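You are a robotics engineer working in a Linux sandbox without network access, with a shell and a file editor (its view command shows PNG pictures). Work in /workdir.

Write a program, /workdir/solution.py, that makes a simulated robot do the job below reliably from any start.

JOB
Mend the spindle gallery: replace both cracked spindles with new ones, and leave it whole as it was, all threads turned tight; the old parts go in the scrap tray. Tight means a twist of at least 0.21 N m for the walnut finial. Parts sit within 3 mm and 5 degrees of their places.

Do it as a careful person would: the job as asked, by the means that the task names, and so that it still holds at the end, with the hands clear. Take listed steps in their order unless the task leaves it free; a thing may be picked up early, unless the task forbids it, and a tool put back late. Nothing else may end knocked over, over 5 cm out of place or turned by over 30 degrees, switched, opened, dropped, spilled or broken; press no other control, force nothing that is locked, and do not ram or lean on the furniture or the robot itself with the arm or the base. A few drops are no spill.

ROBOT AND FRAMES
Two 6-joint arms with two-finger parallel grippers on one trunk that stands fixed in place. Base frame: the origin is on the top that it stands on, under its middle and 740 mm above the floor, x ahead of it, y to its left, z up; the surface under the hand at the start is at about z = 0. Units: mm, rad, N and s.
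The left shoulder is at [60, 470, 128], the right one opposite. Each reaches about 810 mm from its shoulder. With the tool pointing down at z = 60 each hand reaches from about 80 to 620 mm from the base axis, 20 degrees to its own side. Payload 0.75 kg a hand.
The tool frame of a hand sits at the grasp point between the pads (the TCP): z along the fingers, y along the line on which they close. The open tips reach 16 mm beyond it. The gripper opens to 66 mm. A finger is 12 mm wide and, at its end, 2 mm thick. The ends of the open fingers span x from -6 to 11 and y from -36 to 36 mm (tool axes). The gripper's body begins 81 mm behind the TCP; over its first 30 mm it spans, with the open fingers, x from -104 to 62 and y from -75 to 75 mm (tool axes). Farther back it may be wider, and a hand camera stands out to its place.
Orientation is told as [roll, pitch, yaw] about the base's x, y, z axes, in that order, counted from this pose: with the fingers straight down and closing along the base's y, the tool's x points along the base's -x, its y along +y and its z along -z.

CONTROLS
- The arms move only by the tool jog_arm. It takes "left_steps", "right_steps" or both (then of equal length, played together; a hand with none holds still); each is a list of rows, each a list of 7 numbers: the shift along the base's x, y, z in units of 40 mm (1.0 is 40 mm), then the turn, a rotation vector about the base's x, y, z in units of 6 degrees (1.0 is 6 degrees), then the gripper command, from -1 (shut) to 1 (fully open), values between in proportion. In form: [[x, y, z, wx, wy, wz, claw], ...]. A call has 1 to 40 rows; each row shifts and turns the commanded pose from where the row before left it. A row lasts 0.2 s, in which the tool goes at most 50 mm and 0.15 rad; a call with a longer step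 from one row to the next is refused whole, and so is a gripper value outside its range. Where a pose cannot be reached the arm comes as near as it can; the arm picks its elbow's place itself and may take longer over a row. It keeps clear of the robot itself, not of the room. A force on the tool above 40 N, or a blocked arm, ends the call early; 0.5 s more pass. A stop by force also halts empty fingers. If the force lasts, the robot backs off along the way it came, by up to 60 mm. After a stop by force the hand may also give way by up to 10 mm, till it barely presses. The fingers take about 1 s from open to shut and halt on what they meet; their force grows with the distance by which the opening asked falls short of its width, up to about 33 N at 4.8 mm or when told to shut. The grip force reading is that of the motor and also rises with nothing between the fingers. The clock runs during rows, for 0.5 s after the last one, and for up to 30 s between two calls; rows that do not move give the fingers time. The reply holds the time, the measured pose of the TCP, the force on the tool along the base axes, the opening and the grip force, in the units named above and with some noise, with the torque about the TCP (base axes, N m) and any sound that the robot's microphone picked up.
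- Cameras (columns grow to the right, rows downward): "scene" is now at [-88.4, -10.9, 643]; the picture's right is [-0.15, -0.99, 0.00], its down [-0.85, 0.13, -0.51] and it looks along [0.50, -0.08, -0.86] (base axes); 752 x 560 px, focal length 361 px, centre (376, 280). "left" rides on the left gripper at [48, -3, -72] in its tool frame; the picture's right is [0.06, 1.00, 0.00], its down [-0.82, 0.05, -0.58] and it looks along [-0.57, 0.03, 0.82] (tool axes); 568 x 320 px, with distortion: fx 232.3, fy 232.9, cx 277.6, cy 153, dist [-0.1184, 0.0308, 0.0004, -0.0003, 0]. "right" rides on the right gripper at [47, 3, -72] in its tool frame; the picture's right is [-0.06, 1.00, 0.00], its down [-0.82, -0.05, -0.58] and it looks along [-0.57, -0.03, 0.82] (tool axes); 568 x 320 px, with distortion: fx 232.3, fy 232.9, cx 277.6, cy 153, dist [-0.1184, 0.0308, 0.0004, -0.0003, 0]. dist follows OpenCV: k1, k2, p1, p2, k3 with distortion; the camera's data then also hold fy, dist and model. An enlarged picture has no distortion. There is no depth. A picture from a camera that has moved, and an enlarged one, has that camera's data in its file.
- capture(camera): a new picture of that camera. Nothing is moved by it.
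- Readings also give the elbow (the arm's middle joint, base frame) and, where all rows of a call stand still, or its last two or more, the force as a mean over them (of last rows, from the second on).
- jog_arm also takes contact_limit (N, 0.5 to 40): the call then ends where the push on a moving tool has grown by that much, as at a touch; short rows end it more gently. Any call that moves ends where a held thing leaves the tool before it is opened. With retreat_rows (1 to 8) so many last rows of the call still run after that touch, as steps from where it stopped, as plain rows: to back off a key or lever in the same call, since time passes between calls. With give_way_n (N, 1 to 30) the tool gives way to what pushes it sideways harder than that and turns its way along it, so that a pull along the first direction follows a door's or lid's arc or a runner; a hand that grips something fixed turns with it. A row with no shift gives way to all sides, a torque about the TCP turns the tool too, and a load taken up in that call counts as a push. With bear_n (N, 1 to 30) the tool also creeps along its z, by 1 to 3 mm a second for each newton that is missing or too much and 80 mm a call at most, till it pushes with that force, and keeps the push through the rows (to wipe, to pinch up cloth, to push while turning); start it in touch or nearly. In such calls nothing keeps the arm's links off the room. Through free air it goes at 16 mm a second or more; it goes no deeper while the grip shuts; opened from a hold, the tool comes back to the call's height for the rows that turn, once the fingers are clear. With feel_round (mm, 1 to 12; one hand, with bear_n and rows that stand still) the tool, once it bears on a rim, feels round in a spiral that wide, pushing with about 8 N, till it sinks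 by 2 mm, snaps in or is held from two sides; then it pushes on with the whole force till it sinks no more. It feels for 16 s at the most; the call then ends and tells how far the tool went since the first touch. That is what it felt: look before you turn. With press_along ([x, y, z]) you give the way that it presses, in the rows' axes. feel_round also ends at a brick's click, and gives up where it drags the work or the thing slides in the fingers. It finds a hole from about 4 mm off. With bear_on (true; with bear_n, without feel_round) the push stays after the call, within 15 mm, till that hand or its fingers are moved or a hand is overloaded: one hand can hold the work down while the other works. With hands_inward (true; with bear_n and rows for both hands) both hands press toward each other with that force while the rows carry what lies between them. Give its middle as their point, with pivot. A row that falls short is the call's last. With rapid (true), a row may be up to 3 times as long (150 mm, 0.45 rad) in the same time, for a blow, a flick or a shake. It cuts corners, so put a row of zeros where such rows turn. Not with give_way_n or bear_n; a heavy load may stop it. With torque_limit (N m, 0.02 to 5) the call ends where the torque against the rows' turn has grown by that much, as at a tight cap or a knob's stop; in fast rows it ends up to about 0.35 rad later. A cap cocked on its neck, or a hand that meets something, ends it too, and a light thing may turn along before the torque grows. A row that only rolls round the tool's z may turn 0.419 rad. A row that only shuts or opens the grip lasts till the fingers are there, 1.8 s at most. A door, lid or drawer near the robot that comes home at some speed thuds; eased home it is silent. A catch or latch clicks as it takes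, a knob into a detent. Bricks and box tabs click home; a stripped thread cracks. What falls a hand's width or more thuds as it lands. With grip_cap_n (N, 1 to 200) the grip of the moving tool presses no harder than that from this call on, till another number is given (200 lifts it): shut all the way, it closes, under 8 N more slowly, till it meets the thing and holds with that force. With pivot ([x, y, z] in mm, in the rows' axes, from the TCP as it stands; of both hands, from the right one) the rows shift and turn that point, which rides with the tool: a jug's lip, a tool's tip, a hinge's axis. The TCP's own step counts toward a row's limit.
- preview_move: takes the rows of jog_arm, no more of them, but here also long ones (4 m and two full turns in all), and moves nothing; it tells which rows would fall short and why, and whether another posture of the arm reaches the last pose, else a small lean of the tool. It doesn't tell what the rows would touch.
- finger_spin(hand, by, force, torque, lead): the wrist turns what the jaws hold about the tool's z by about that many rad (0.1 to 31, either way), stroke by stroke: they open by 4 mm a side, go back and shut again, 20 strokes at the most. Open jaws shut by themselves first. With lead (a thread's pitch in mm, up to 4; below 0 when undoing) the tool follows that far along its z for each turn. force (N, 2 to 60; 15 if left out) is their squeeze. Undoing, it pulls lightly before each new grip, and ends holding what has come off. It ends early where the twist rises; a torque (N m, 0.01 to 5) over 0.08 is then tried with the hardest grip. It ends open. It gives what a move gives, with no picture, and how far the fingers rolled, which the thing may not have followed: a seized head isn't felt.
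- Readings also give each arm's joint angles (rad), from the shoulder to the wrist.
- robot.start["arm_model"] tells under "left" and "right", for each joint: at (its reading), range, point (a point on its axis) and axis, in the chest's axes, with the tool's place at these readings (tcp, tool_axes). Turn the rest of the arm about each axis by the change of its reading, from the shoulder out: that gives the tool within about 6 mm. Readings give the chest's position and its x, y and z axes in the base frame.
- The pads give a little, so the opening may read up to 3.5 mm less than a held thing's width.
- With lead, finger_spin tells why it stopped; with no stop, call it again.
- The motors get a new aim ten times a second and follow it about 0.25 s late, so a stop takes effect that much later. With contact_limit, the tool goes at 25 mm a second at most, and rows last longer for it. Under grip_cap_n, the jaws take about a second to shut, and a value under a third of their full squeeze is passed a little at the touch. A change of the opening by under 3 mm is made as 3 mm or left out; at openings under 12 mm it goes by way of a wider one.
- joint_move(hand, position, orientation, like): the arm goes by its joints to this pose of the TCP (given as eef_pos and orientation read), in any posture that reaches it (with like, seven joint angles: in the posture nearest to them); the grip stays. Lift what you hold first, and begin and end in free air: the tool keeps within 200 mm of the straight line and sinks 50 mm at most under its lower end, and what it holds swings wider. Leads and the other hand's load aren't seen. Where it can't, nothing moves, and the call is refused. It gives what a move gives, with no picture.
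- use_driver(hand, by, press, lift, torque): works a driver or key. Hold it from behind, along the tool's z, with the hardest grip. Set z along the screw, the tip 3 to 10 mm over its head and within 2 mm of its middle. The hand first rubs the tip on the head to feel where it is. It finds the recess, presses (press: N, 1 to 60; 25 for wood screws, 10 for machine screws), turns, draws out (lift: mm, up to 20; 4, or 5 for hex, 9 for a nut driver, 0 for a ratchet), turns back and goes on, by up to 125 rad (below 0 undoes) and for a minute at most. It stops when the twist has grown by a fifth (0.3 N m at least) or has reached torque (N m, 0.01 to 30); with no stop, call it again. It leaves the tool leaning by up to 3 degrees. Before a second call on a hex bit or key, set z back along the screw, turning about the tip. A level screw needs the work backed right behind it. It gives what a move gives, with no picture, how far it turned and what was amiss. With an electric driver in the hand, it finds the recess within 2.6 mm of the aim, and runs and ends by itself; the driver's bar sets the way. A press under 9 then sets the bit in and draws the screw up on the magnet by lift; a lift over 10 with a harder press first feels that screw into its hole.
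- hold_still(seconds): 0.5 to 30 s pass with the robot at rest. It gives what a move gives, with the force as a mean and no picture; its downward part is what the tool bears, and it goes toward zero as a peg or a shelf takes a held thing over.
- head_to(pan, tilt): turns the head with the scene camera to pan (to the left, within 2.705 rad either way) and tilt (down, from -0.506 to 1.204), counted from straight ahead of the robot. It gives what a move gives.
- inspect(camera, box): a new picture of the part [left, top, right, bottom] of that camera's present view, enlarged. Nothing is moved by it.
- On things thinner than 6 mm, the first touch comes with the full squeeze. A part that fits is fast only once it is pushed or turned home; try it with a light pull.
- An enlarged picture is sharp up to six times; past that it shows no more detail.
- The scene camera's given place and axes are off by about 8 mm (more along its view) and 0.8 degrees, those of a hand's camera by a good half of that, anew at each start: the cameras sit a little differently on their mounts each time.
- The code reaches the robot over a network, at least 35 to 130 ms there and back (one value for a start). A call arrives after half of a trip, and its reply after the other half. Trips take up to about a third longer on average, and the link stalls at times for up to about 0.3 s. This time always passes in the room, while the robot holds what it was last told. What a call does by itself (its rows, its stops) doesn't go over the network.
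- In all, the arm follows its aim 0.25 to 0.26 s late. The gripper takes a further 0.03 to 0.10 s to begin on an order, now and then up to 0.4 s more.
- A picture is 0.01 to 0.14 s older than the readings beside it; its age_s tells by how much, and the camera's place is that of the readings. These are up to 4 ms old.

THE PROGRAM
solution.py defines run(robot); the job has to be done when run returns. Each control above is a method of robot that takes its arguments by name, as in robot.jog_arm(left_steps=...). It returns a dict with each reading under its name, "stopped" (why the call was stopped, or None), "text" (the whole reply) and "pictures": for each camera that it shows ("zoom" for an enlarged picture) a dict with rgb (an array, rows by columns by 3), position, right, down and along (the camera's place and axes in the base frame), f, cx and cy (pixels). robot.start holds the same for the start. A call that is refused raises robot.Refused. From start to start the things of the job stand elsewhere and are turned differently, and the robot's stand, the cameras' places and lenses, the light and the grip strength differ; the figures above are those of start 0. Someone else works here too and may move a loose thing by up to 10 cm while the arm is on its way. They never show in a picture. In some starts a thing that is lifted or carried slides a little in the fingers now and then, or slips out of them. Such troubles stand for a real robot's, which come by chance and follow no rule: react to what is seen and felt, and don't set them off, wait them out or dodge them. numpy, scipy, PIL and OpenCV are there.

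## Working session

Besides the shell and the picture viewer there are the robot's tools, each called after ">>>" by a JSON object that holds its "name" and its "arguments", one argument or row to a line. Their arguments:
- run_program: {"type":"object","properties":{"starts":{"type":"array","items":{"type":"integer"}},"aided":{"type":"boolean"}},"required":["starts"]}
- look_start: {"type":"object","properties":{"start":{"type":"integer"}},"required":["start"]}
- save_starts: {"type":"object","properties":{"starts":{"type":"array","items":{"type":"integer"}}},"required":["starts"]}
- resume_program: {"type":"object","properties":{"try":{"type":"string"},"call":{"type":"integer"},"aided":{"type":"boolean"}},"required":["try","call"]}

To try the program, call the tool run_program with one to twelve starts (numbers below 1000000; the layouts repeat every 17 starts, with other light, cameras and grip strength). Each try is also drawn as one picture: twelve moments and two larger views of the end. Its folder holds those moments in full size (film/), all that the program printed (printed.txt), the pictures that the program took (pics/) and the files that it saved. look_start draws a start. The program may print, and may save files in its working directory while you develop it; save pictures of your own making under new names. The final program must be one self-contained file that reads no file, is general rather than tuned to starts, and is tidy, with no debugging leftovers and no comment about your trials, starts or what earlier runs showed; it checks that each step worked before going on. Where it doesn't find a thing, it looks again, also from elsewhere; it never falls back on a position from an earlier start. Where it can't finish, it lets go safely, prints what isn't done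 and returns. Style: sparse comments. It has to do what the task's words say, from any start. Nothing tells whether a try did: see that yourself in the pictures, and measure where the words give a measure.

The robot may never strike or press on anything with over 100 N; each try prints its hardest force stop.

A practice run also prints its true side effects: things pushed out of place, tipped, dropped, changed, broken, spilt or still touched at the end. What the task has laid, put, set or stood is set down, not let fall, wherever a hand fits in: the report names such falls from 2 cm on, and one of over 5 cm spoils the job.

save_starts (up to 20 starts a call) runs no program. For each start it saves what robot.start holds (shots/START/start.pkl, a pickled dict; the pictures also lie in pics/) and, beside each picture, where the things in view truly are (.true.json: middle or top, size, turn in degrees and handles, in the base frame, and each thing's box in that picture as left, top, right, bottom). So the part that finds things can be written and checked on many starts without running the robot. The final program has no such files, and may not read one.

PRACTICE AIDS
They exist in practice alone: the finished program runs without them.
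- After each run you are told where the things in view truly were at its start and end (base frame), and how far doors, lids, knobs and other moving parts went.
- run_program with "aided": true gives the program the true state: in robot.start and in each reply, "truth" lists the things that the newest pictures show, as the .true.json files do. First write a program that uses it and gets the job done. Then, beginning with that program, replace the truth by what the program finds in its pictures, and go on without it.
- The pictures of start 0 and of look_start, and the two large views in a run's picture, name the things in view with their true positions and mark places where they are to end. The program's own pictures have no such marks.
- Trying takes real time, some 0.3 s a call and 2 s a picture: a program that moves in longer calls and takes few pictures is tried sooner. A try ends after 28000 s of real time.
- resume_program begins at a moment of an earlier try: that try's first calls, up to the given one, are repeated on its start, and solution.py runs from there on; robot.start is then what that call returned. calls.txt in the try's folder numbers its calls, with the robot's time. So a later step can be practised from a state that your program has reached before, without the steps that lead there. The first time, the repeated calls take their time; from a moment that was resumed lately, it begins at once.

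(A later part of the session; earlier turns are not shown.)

```bash
cd /workdir; cat src/c_arm.py src/d_find.py
```

```text
# ---------------------------------------------------------------- arms

JOINTS = [0, 1, 3, 4, 5, 6]
OPEN_WIDTH, WRIST_REACH, INWARD_LIMIT = 66.0, 594.0, 1.342
STIFFNESS = np.array([100, 95, 250, 45, 45, 10.0])


class Hand(Node):
    """The true tool frame. Its parameters are the errors of the joint readings."""

    def __init__(self, arm):
        super().__init__(arm.side + " hand")
        self.arm, self.error = arm, np.zeros(6)

    def basis(self):
        return self.arm.forward(self.arm.q + self.error, True)[1]

    def nudge(self, d):
        self.error = self.error + d
        self.T = self.arm.forward(self.arm.q + self.error)


class Arm:
    """One arm. Its poses are true ones: the readings, plus joint errors that the cameras measure.

    Each joint trails its command by a sag, plus or minus a friction band according to the way it moves.
    """

    def __init__(self, robot, side, belief):
        self.robot, self.side, self.belief = robot, side, belief
        start = robot.start
        model, chest = start["arm_model"][side], np.array(start["chest position"], float)
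        self.q0, self.limits = np.array(model["at"])[JOINTS], np.array(model["range"])[JOINTS]
        self.limits[0, 1] = min(self.limits[0, 1], INWARD_LIMIT)
        self.points, self.axes = np.array(model["point"])[JOINTS] + chest, unit(np.array(model["axis"])[JOINTS])
        self.tool0 = pose(model["tcp"] + chest, Rotation.from_matrix(np.array(model["tool_axes"]).T).as_matrix())
        self.shoulder, self.spin = self.points[1], np.sign(self.axes[5] @ self.tool0[:3, 2])
        self.bias, self.friction = np.zeros(6), np.ones(6)
        self.doubt = np.tile(np.diag([0.005, 0.2]) ** 2, (6, 1, 1))
        self.claw, self.load = 1.0, 0.0
        self.hand, self.q = Hand(self), self.q0
        belief.loosen(self.hand, np.diag(np.array([1.0, 1.2, 1.5, 2.0, 2.0, 2.0]) * DEG) ** 2)
        self.take(start)
        self.command, self.adrift = self.aim(self.q), True
        self.lens = inv(self.read) @ camera_pose(start["pictures"][side])
        self.camera = Node(side + " camera", self.lens.copy(), parent=self.hand)
        belief.loosen(self.camera, spread(5, 0.45, 0.45))

    @property
    def error(self):
        return self.hand.error

    @property
    def twist(self):
        """The wrist's angle about the tool's z."""
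        return self.spin * self.q[5]

    def forward(self, q, jacobian=False, links=6):
        T, axes, points = np.eye(4), [], []
        for a, p, d in zip(self.axes[:links], self.points, q - self.q0):
            axes.append(T[:3, :3] @ a)
            points.append(apply(T, p))
            R = turn(a * d)
            T = T @ pose(p - R @ p, R)
        T = T @ self.tool0 if links == 6 else T
        if jacobian:
            return T, np.vstack([np.cross(axes, T[:3, 3] - points).T, np.transpose(axes)])
        return T

    def seed(self, T):
        """Joint angles near this pose, with the elbow up and the wrist unflipped."""
        d = T[:3, 3] - 200 * T[:3, 2] - self.shoulder
        azimuth = np.arctan2(d[1], d[0])
        x, y, z = T[:3, 2] @ turn(UP * azimuth)
        q = np.array([azimuth * self.axes[0, 2], 0.3, 1.2, 0, np.arctan2(-z, x), 0])
        F = self.forward(q, True)
        q[5] = F[1][3:, 5] @ rotvec(T[:3, :3] @ F[0][:3, :3].T)
        return q

    def inverse(self, T, q=None):
        q = self.seed(T) if q is None else q
        for _ in range(40):
            F, J = self.forward(q, True)
            e = np.r_[T[:3, 3] - F[:3, 3], 200 * rotvec(T[:3, :3] @ F[:3, :3].T)]
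            if np.abs(e).max() < 0.005:
                break
            J[3:] *= 200
            d = np.linalg.solve(J.T @ J + 4 * np.eye(6), J.T @ e)
            q = q + d * min(1, 0.4 / np.abs(d).max())
        return q

    def solve(self, T, spare=0.0):
        """The joint readings for this pose, or None unless it is within reach with so many mm to spare."""
        if np.linalg.norm(T[:3, 3] - 200 * T[:3, 2] - self.shoulder) > WRIST_REACH - spare / 2:
            return None
        q = self.inverse(T)
        if np.linalg.norm(self.forward(q)[:3, 3] - T[:3, 3]) > 1:
            return None
        q = q - self.error
        q[5] = wrap(q[5])
        return q if self.margin(q) > 0.015 + spare / 400 else None

    def margin(self, q):
        """How far the nearest joint is from a limit or from an awkward posture."""
        return min((q - self.limits[:, 0]).min(), (self.limits[:, 1] - q).min(), q[1] + 0.95, q[2] - 0.15, q[4] - 0.15)

    def azimuth(self, p):
        return np.arctan2(p[1] - self.shoulder[1], p[0] - self.shoulder[0])

    def parts(self, q=None, width=None):
        """Point clouds of the hand's parts, the forearm and the upper arm."""
        q = (self.q if q is None else q) + self.error
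        T = self.forward(q)
        elbow = self.forward(q, links=2)
        ends = [apply(T, [0, 0, -200]), apply(elbow, self.points[2]), self.shoulder + 0.0]
        ends[2] = 0.4 * ends[1] + 0.6 * ends[2]
        ball = 45 * np.vstack([np.eye(3), -np.eye(3)])
        links = [(np.linspace(a, b, 7)[:, None] + ball).reshape(-1, 3) for a, b in zip(ends, ends[1:])]
        return [apply(T, P) for P in hand_parts(round(self.width if width is None else width))] + links

    def take(self, reply):
        s = self.side
        R = Rotation.from_euler("xyz", reply[s + "_orientation"]).as_matrix() @ np.diag([-1.0, 1, -1])
        self.read = pose(reply[s + "_eef_pos"], R)
        q = self.inverse(self.read, np.array(reply[s + "_joint angles"])[JOINTS])
        moved = np.abs(q - self.q)
        self.belief.loosen(self.hand, np.diag(0.003 ** 2 * (moved + moved[1:3].sum()) + 0.0005 ** 2))
        self.q, self.width = q, reply[s + "_width"]
        self.force = np.array(reply.get(s + "_mean force", reply[s + "_force"]))
        self.torque = np.array(reply[s + "_torque"])
        self.hand.T = self.forward(self.q + self.error)

    def lag(self, q):
        """Each joint's sag under gravity and its friction band, in rad, and the Jacobian."""
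        T, J = self.forward(q, True)
        hand = np.cross(J[3:].T, 200 * T[:3, 2])[:, 2] / 100
        wrist = J[2] / 100 - hand
        camera = np.cross(J[3:].T, T[:3, 0])[:, 2]
        sag = [0, 5.4, 1.5, 0, 0, 0] * wrist + [0, 1.8, 0.3, 3, 1.8, 0] * hand + [0, 2.5, -2, -2, -2, 0] * camera
        band = np.array([1.7, 5.8 + 3.0 * abs(wrist[1] + 0.35 * hand[1]), 4.3, 1.8, 4.5, 1.2])
        return sag * 1e-3, band * 1e-3, J

    def aim(self, q, way=0.0, push=(0, 0, 0)):
        """The command under which the joints, moving that way, read q while the hand pushes with that force."""
        sag, band, J = self.lag(q)
        return self.forward(q + sag + way * band * self.friction + self.bias + J[:3].T @ (push + UP * self.load) / 1000 / STIFFNESS)

    def anchor(self):
        """Make the command exactly known again, in free air."""
        if self.adrift:
            self.command = self.aim(self.q)
            angles = Rotation.from_matrix(self.command[:3, :3] @ np.diag([-1.0, 1, -1])).as_euler("xyz")
            try:
                self.take(self.robot.joint_move(hand=self.side, position=self.command[:3, 3].tolist(),
                                                orientation=angles.tolist(), like=np.insert(self.q, 2, 0).tolist()))
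                self.adrift = False
            except self.robot.Refused:
                pass

    def rows_to(self, T):
        d, w = T[:3, 3] - self.command[:3, 3], rotvec(T[:3, :3] @ self.command[:3, :3].T)
        n = int(max(1, np.ceil(np.linalg.norm(d) / 48), np.ceil(np.linalg.norm(w) / 0.145)))
        self.command = T
        return [[*(d / n / 40), *(w / n / (6 * DEG)), self.claw]] * n

    def still(self, count):
        return [[0] * 6 + [self.claw]] * count

    def jog(self, rows, **options):
        """Gives the reason for a stop, or None."""
        for i in range(0, len(rows), 40):
            reply = self.robot.jog_arm(**{self.side + "_steps": rows[i:i + 40]}, **options)
            self.take(reply)
            stopped = reply["stopped"] or ("out of reach" if "out of reach" in reply["text"] else None)
            if stopped:
                self.command, self.adrift = self.aim(self.q), True
            if self.load and self.claw == -1 and self.width < 3:
                raise Trouble(f"the {self.side} hand has lost its load")
            if stopped:
                break
        return stopped

    def play(self, path, push=(0, 0, 0), learn=True, **options):
        """Run through these joint readings, leading each joint by its friction; then let the friction go slack."""
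        rows, last, way, before = [], self.q, np.zeros(6), self.q
        for q in path:
            going = (np.sign(q - last) == way) | (np.abs(q - last) > 0.0012)
            way, last = np.where(going, np.sign(q - last), way), np.where(going, q, last)
            rows += self.rows_to(self.aim(last, way, push))
        rows += self.still(3)
        rows += self.rows_to(self.aim(last, 0.0, push))
        stopped = self.jog(rows + self.still(1), **options)
        self.doubt += np.diag([0.0007, 0.01]) ** 2 + np.diag([0.003, 0.02]) ** 2 * np.abs(self.q - before).sum()
        if learn and not stopped:
            self.learn(last, way)
        return stopped

    def learn(self, q, way):
        """Correct each joint's offset and friction by how far it ended from q, moving that way."""
        band = self.lag(q)[1]
        for j in np.flatnonzero(way):
            h = np.array([1.0, way[j] * band[j]])
            gain = self.doubt[j] @ h / (h @ self.doubt[j] @ h + 0.002 ** 2)
            bias, friction = np.array([self.bias[j], self.friction[j]]) + gain * (q[j] - self.q[j])
            self.bias[j], self.friction[j] = np.clip(bias, -0.03, 0.03), np.clip(friction, 0.4, 2.0)
            self.doubt[j] -= np.outer(gain, h @ self.doubt[j])

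    def line(self, A, B, q, step, last_step):
        """Joint readings along a straight line, slowing down at its end."""
        d = B[:3, 3] - A[:3, 3]
        w = rotvec(B[:3, :3] @ A[:3, :3].T)
        length = max(np.linalg.norm(d), 300 * np.linalg.norm(w), 1e-6)
        left, size = [0.0], min(step, last_step)
        while left[-1] + 1.3 * size < length:
            left.append(left[-1] + size)
            size = min(step, size * 1.7)
        path = []
        for s in 1 - np.array(left[::-1]) / length:
            q = self.inverse(pose(A[:3, 3] + s * d, turn(s * w) @ A[:3, :3]), q + self.error) - self.error
            path.append(q)
        return path

    def move(self, *goals, step=12.0, **options):
        path, A = [self.q], self.hand.T
        for B in goals:
            path += self.line(A, B, path[-1], step, 2.0 if B is goals[-1] else step / 2)
            A = B
        return self.play(path[1:], **options)

    def swing(self, *goals, **options):
        """Through these joint readings on straight lines in joint space."""
        path = [self.q]
        for q in goals:
            a = path[-1]
            n = max(1, int(np.ceil((np.abs(q - a) / [0.07, 0.07, 0.1, 0.11, 0.11, 0.12]).max())))
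            s = np.arange(1, n + 1) / n if q is not goals[-1] else np.r_[np.arange(1, n) / n, 1 - 0.45 / n, 1 - 0.15 / n, 1]
            path += [a + k * (q - a) for k in s]
        return self.play(path[1:], **options)

    def home(self, T, tolerance=0.7, step=6.0):
        """Go to T, and correct by the readings till the hand is that near."""
        for _ in range(6):
            miss = self.hand.at - T[:3, 3]
            if np.hypot(*miss[:2]) < tolerance and abs(miss[2]) < 1.5 * tolerance + 0.3 and \
                    np.linalg.norm(rotvec(self.hand.T[:3, :3] @ T[:3, :3].T)) < 0.008 * tolerance + 0.002:
                break
            stopped = self.move(T, step=step)
            if stopped:
                raise Trouble(f"the {self.side} hand was stopped: {stopped}")

    def touch_down(self, depth):
        """Sink in short steps till something bears the hand. Tells whether that was within this depth."""
        start = self.hand.T
        while start[2, 3] - self.hand.at[2] < depth:
            z = self.hand.at[2]
            if self.move(shifted(start, UP * (z - start[2, 3] - 4)), step=1.5, learn=False) or z - self.hand.at[2] < 0.9:
                return True
        return False

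    def press(self, force):
        """Bear down with this force where the hand stands, through the joints' own softness."""
        goal, start = self.aim(self.q, 0.0, -UP * force), self.command
        d, w = goal[:3, 3] - start[:3, 3], rotvec(goal[:3, :3] @ start[:3, :3].T)
        rows = [self.rows_to(pose(start[:3, 3] + k * d, turn(k * w) @ start[:3, :3]))[0] for k in np.arange(1, 6) / 5]
        return self.jog(rows + self.still(1))

    def roll(self, angle, step=0.14, **options):
        """Turn about the tool's z."""
        n = int(np.ceil(abs(angle) / step))
        z = self.command[:3, 2]
        self.command = self.command @ pose(yaw=angle)
        return self.jog([[0, 0, 0, *(z * angle / n / (6 * DEG)), self.claw]] * n + self.still(2), **options)

    def grip(self, width, **options):
        """Ask for this opening; 0 shuts."""
        self.claw = float(np.clip(2 * width / OPEN_WIDTH - 1, -1, 1))
        self.jog(self.still(2), **options)
        return self.width


# ---------------------------------------------------------------- the bench

class Bench:
    """What stands where, kept up to date by the cameras; and the arms' ways between those things."""

    def __init__(self, robot):
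        self.robot, self.belief = robot, Belief()
        self.arms = self.left, self.right = [Arm(robot, side, self.belief) for side in ("left", "right")]
        self.head = Node("head")
        self.eye = Node("scene camera", parent=self.head)
        self.belief.loosen(self.eye, spread(9, 0.9, 0.9))
        self.stand = Node("stand", shapes=STAND)
        self.base = Node("gallery", shapes=BASE)
        self.rail = Node("handrail", pose(UP * RAIL_SEAT), RAIL, self.base)
        self.finial = Node("finial", pose(UP * RAIL_TOP), FINIAL, self.base)
        self.spindles = {x: Node("spindle", pose((x, 0, BASE_TOP - TENON)), SPINDLE, self.base) for x in SLOTS}
        self.holder, self.tray = Node("holder", shapes=HOLDER), Node("scrap tray", shapes=TRAY)
        self.leaflet = Node("leaflet", shapes=LEAFLET)
        self.parts = [self.rail, self.finial, *self.spindles.values()]
        self.placed = [self.stand]

    def group(self, thing):
        """The thing with all that rides on it."""
        return [thing] + [p for p in self.parts if thing in p.chain()[1:]]

    def things(self):
        known = self.placed + [arm.hand for arm in self.arms]
        return self.placed + [p for p in self.parts if p.chain()[-1] in known and p not in self.placed]

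    def other(self, arm):
        return self.left if arm is self.right else self.right

    def held(self, arm):
        return [p for p in self.parts if p.parent is arm.hand]

    # ------------------------------------------------------------ seeing

    def view(self, arm=None, around=None, pic=None):
        """A picture from this hand's camera, or else the scene camera; enlarged around some points."""
        name, camera = (arm.side, arm.camera) if arm else ("scene", self.eye)
        if around is not None:
            whole = arm.whole if arm else self.whole
            uv = whole.project(around)
            low, high = np.clip(uv.min(0), 0, whole.size), np.clip(uv.max(0), 0, whole.size)
            half = whole.size / 2 * np.clip(((high - low) / whole.size).max(), 1 / 6, 1)
            middle = np.clip((low + high) / 2, half, whole.size - half)
            box = [int(v) for v in np.r_[middle - half, middle + half].round()]
            pic = self.robot.inspect(camera=name, box=box)["pictures"]["zoom"]
            nominal = arm.read @ arm.lens if arm else self.head.T
            camera = Node("zoom", inv(nominal) @ camera_pose(pic), parent=camera)
        elif pic is None:
            pic = self.robot.capture(camera=name)["pictures"][name]
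        view = View(pic, camera)
        if around is None and not arm:
            self.head.T, self.whole = camera_pose(pic), view
        for other in self.arms:
            if other is not arm:
                for P in other.parts():
                    view.cover_hull(P)
        for side in (1, -1) if arm else ():
            near, far = (view.project(apply(arm.hand.T, finger_corners(arm.width, side, n))) for n in (38, 60))
            out = unit(view.project(apply(arm.hand.T, [0, 60 * side, -10])) - view.project(apply(arm.hand.T, [0, 0, -10])))
            down = unit(far[4] - near[3])
            view.cover(np.vstack([near[0] + 3000 * out + 600 * down, near[:4], far[4], far[4] + 3000 * down]))
        return view

    def fit(self, views, things, least=0.6, coarse=True):
        """Fit the things to the views; undo it, and give None, unless that share of their edges is found."""
        saved = self.belief.save()
        fit = Fit(self.belief, views, things, [t for t in self.things() if t is not self.stand], coarse)
        count, share = fit.support()
        if count >= 20 and share >= least:
            return fit
        self.belief.restore(saved)
        return None

    def find_fingers(self, arm, pic):
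        """Measure where the hand's camera sits, from the fingertips in its picture."""
        arm.whole = View(pic, arm.camera)
        tips = Node("fingers", None, [Wire(finger_corners(arm.width, side)) for side in (1, -1)], arm.hand)
        return self.fit([arm.whole], [tips], 0.8)

    def search(self, thing, view, patch, colour, centres, yaws, least=0.6):
        """Find a thing that stands on the bench anywhere among these places."""
        start, old = self.belief.save(), thing.T
        best, best_score = None, 0.0
        for T in sweep(view, patch, view.tint(colour), centres, yaws):
            thing.T = T
            self.belief.reset(thing, flat(12, 4))
            fit = self.fit([view], self.group(thing), least)
            if fit:  # again from the place found, so that a poor first guess does not bend the camera's pose
                uv, height = view.project(thing.at), thing.at[2]
                T = thing.T
                self.belief.restore(start)
                thing.T = pose(view.on_plane(uv, height)[0], T[:3, :3])
                self.belief.reset(thing, flat(12, 4))
                fit = self.fit([view], self.group(thing), least)
            count, share = fit.support() if fit else (0, 1)
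            whole = len(Outline(view, self.group(thing)).P)
            if count > 0.4 * whole and 2 * count - count / share > best_score:
                best, best_score = self.belief.save(), 2 * count - count / share
            self.belief.restore(start)
            if count > 0.85 * whole:
                break
        thing.T = old
        if best:
            self.belief.restore(best)
            self.placed = [t for t in self.placed if t is not thing] + [thing]
        return best is not None

    # ------------------------------------------------------------ moving

    def clearance(self, arm, q, width=None, ignore=()):
        """Least distance of the arm, and of what it holds, from everything else."""
        held = [top for part in self.held(arm) for top in self.group(part)]
        T = arm.forward(q + arm.error) @ inv(arm.hand.T)
        *parts, upper = [apply(T @ p.world, surface(p)) for p in held if p not in ignore] + arm.parts(q, width)
        P = np.vstack(parts + [upper])
        gap = min(P[:, 2].min() + (10 if ignore else 0), cdist(P, np.vstack(self.other(arm).parts())).min() - 10)
        for thing in self.things():
            if thing not in held and thing not in ignore:
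                near = P[:-len(upper)] if thing is self.stand else P[np.linalg.norm(P - thing.at, axis=1) < radius(thing) + min(gap, 60)]
                gap = min(gap, thing.distance(near).min(initial=np.inf))
        return min(gap, 60.0)

    def route_gap(self, arm, route):
        """By how much a route through these joint readings keeps the wanted distance, or fails to."""
        path = np.vstack([np.linspace(a, b, int((np.abs(b - a) / [0.03, 0.03, 0.04, 0.08, 0.08, 0.12]).max()) + 2)
                          for a, b in zip(route, route[1:])])
        far = [np.abs(path - q) @ [400, 400, 300, 100, 150, 50] for q in (route[0], route[-1])]
        ends = [self.clearance(arm, q) for q in (route[0], route[-1])]
        wanted = np.minimum(30, np.minimum(*(e - 2 + 0.15 * d for e, d in zip(ends, far))))
        worst = np.inf
        for i in np.random.default_rng(0).permutation(len(path)):
            worst = min(worst, self.clearance(arm, path[i]) - wanted[i])
            if worst < -15:
                break
        return worst

    def travel(self, arm, T):
        """Take the hand to a pose in free air, over whatever is in the way."""
        goal = arm.solve(T)
        if goal is None:
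            raise Trouble(f"the {arm.side} hand cannot reach {T[:3, 3].round()}")
        rng = np.random.default_rng(0)
        best, best_gap = None, -np.inf
        for n in range(60):
            route = [arm.q, goal]
            if n:
                rise = 0.12 * n if n < 4 else rng.uniform(0.05, 0.6)
                vias = [q + [0, -rise, 0.45 * rise, 0, 0, 0] + (n >= 4) * rng.normal(0, 0.12, 6) for q in route]
                vias[0][5], vias[1][5] = arm.q[5], goal[5]
                if min(arm.margin(q) for q in vias) < min(0, arm.margin(arm.q)):
                    continue
                route = [arm.q, *vias, goal]
            gap = self.route_gap(arm, route)
            if gap > best_gap:
                best, best_gap = route, gap
            if gap >= 0:
                break
        if best_gap < -15:
            raise Trouble(f"the {arm.side} hand has no free way to {T[:3, 3].round()}")
        stopped = arm.swing(*best[1:])
        if stopped:
            raise Trouble(f"the {arm.side} arm was stopped on its way: {stopped}")
        arm.anchor()

    def park(self, arm):
        side = np.sign(arm.shoulder[1])
        T = tool_pose([320, 430 * side, 320], -0.2 * side)
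        if np.linalg.norm(arm.hand.at - T[:3, 3]) > 30:
            self.travel(arm, T)


def surface(thing):
    """Points on a part that a hand carries."""
    shape = thing.shapes[0]
    if isinstance(shape, Box):
        return shape.c + shape.h * grid(np.linspace(-1, 1, 21), (-1, 1), (-1, 1))
    return np.array([r * heading(a) + z * UP for r, z in shape.rz for a in np.arange(6) * np.pi / 3])


def radius(thing):
    """A sphere of this size about the thing's origin holds it."""
    return {"spindle": 120, "finial": 40, "leaflet": 360}.get(thing.name, 180)
```

```bash
cd /workdir; cat src/e_hand.py
```

```text
# ---------------------------------------------------------------- handling

WEIGHT = {"finial": 0.15, "handrail": 1.2, "spindle": 0.15, "gallery": 4.6}
PAD_MIDDLE = 2.5


def in_fingers(part, shift, tilt, twist=0.0):
    """Covariance of a held part that may shift, and turn about the grasp point."""
    lever = np.eye(6)
    lever[:3, 3:] = np.cross(np.eye(3), part.T[:3, 3]).T
    return lever @ np.diag(np.array([shift, 0.5, shift, 0.5 * DEG, tilt * DEG, twist * DEG]) ** 2) @ lever.T


def grasp_at(p, yaw, lean=0.0):
    return tool_pose(p, yaw, lean) @ pose([-PAD_MIDDLE, 0, 0])


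def upright_at(in_hand, p, yaw):
    """The tool pose, with this yaw, that holds a round part upright at p."""
    back = inv(in_hand)
    return pose(p, yaw=yaw - tool_yaw(back)) @ back


def turns(first, step=15):
    """All yaws, the nearest to the first one first."""
    return [first + a * DEG for a in sorted(range(-180, 180, step), key=abs)]


class Handler(Bench):
    """Looking, taking and placing."""

    def look(self, arm, thing, zoom=None, more=()):
        """Measure a thing, and what the hand holds, with the hand's camera."""
        root, held = thing.chain()[-1], self.held(arm)
        things = [t for t in self.group(root) if t.shapes and t not in held] + held
        views = [self.view(arm)] + ([] if zoom is None else [self.view(arm, zoom)]) + list(more)
        for wide in (False, True):
            saved = self.belief.save()
            if root in self.placed:
                self.belief.loosen(root, flat(7, 3) if wide else flat(0.3, 0.1))
            if wide:
                self.belief.loosen(arm.hand, np.eye(6) * 0.006 ** 2)
                for part in held:
                    self.belief.loosen(part, in_fingers(part, 4, 5, 0.5))
            fit = self.fit(views, things, 0.5)
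            fit and print("   agree", *["%s %d/%.2f" % (t.name[:4], *fit.support(t)) for t in [thing] + held])  #D
            if fit and fit.agrees(*self.group(thing)) and all(fit.agrees(t) for t in held):
                return fit
            self.belief.restore(saved)
        return None

    def find(self, arm, thing, zoom=None, more=()):
        if not self.look(arm, thing, zoom, more):
            raise Trouble(f"the {thing.name} is not where it was")

    def above(self, arm, T, height):
        """T raised by this height, leaning as much as the reach needs."""
        out = heading(arm.azimuth(T[:3, 3]))
        foot = ([(T @ part.T)[:3, 3] for part in self.held(arm)] + [T[:3, 3]])[0]
        for lean in np.arange(0, 40, 3) * DEG:
            for axis in (np.cross(out, UP), out, -out):
                high = pose(foot + UP * height, turn(axis * lean)) @ shifted(T, -foot)
                if arm.solve(high, 8) is not None:
                    return high
        raise Trouble(f"the {arm.side} hand cannot get above {T[:3, 3].round()}")

    def choose(self, arm, options, tool, width, ignore, rise=25.0, enough=10.0):
        """The first option whose tool pose is within reach and has room; else the one with the most room."""
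        best, most = None, 1.0
        for option in options:
            T = tool(*option)
            q = arm.solve(T, 12)
            if q is not None and abs(q[5]) < 2.8 and arm.solve(shifted(T, UP * rise), 12) is not None:
                room = self.clearance(arm, q, width, ignore)
                if room >= enough:
                    return option
                if room > most:
                    best, most = option, room
        if best is None:
            raise OutOfReach(f"the {arm.side} hand has no room or no reach there")
        return best

    def settle(self, arm, thing, goal, tolerance, zoom=None):
        """Correct the hand till the camera sees it at the pose that goal() gives."""
        for _ in range(3):
            self.find(arm, thing, zoom)
            miss = arm.hand.at - goal()[:3, 3]
            arm.home(goal(), tolerance)
            print("   miss", miss, arm.hand.at - goal()[:3, 3])  #D
            if np.linalg.norm(miss) < 3 * tolerance:
                break

    def reach_for(self, arm, part, grasp, width, tolerance=1.0, rise=30.0):
        arm.grip(width)
        self.travel(arm, self.above(arm, grasp(), 100))
        self.find(arm, part)
        arm.home(self.above(arm, grasp(), rise + 8), 2.0, 12.0)
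        self.find(arm, part)
        arm.move(shifted(grasp(), UP * (rise - 8)), grasp(), step=5.0)
        self.settle(arm, part, grasp, tolerance)

    def shut_on(self, arm, part, size):
        width = arm.grip(0)
        if not size - 5 < width < size + 2:
            arm.grip(size + 18)
            raise Trouble(f"the fingers closed to {width:.0f} mm at the {part.name}")

    def own(self, arm, part):
        """From now on the part rides in this hand."""
        root = part.chain()[-1]
        if root in self.placed:
            self.belief.loosen(root, flat(1, 0.5))
        part.attach(arm.hand)
        self.placed = [t for t in self.placed if t is not part]
        self.belief.reset(part, in_fingers(part, 1.0, 1.5, 0.7 * (part is self.rail)))
        arm.load = WEIGHT[part.name]

    def let_go(self, arm, part, width, parent, T):
        arm.press(0)
        arm.grip(width)
        self.disown(arm, part, parent, T)

    def disown(self, arm, part, parent, T):
        part.parent, part.T, arm.load = parent, T, 0.0
        self.belief.fix(part)
        if parent is None:
            self.placed = self.placed + [part]
        self.belief.loosen(part.chain()[-1], flat(1.5, 0.7 * (part is not self.finial or parent is not None)))

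    def lift(self, arm, height):
        start = arm.hand.T
        steps = [shifted(start, UP * min(height, 28))] + ([self.above(arm, start, height)] if height > 28 else [])
        arm.move(*steps, step=3.0 if height < 50 else 6.0, learn=False)

    def room_map(self, heights, things):
        """For places on the bench, the distance to the things that reach up to these heights."""
        xs, ys = np.arange(-100, 700, 5.0), np.arange(-600, 600, 5.0)
        cells = grid(xs, ys, [0.0])
        gaps = np.min([t.distance(cells + UP * z) for t in things for z in heights], axis=0)
        room = 5 * cv2.distanceTransform((gaps > 3).reshape(len(xs), -1).astype(np.uint8), cv2.DIST_L2, 5)
        return lambda P: View.read(room, np.stack([P[..., 1] - ys[0], P[..., 0] - xs[0]], -1) / 5)

    def free_spots(self, arm, part, reserved=()):
        """Poses for a part on bare bench top within this arm's reach, the best first."""
        things = [t for t in self.placed if t is not part] + list(reserved)
        low, tall = self.room_map((5, 20), things), self.room_map((80, 125), things)
        long = part is self.rail
        foot = grid(np.linspace(-150, 150, 21), (-16, 16), [0.0]) if long else np.zeros((0, 3))
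        foot = np.vstack([foot, grid((-20, 20), (-40, 0, 40), [0.0])])
        body = grid(np.linspace(-95, 95, 5), np.linspace(-75, 75, 5), [0.0])
        centres = grid(np.arange(70, 520, 10.0), np.arange(-400, 400, 10.0), [0.0])
        out = (centres - arm.shoulder)[:, :2]
        reach = np.linalg.norm(out, axis=1)
        centres = centres[(reach > 220) & (reach < 510) & (out[:, 0] > reach * np.cos(INWARD_LIMIT - 0.08))]
        found = []
        for yaw in np.arange(0, 180, 10 if long else 30) * DEG:
            P, Q = (centres[:, None] + apply(pose(yaw=yaw), points) for points in (foot, body))
            room = np.minimum(low(P).min(1), tall(Q).min(1) + 5)
            uv = self.plain.project(np.hstack([P, Q]))
            bare = (self.plain.read(self.bare, uv) / 255 * self.plain.sees(uv)).mean(1)
            cost = 0.3 * np.linalg.norm(centres - self.base.at, axis=1) - 6 * np.minimum(room, 45) - 600 * bare
            found += [(c, p, yaw) for c, p, r, g in zip(cost, centres, room, bare) if r > 14 and g > 0.6]
        return [pose(p, yaw=yaw) for _, p, yaw in sorted(found, key=lambda f: f[0])[:150]]

    def spot_for(self, arm, part, in_hand, reserved=()):
        """Where this arm can lay down a part that it holds that way."""
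        options = [(spot @ pose(yaw=k * np.pi),) for spot in self.free_spots(arm, part, reserved) for k in (0, 1)]
        return self.choose(arm, options, lambda T: T @ inv(in_hand), 55, [part], 25, 15)[0]

    def put_aside(self, arm, part, reserved=()):
        spot = self.spot_for(arm, part, part.T, reserved)
        print("   spot", spot[:3, 3], yaw_of(spot) / DEG)  #D
        self.travel(arm, self.above(arm, spot @ inv(part.T), 40))
        self.belief.loosen(part, in_fingers(part, 2, 2))
        self.find(arm, part)
        arm.home(shifted(spot @ inv(part.T), UP * 18), 1.5)
        touched = arm.touch_down(35)
        print("   down", part.at)  #D
        if not touched or part.at[2] > 14:
            raise Trouble(f"the {part.name} does not come down on the bench")
        self.let_go(arm, part, 54, None, pose(part.at * [1, 1, 0], yaw=yaw_of(part.world)))
        self.belief.loosen(arm.hand, np.diag([0, 0.006, 0.006, 0, 0, 0]) ** 2)
        self.lift(arm, 45)
        self.find(arm, part)
```

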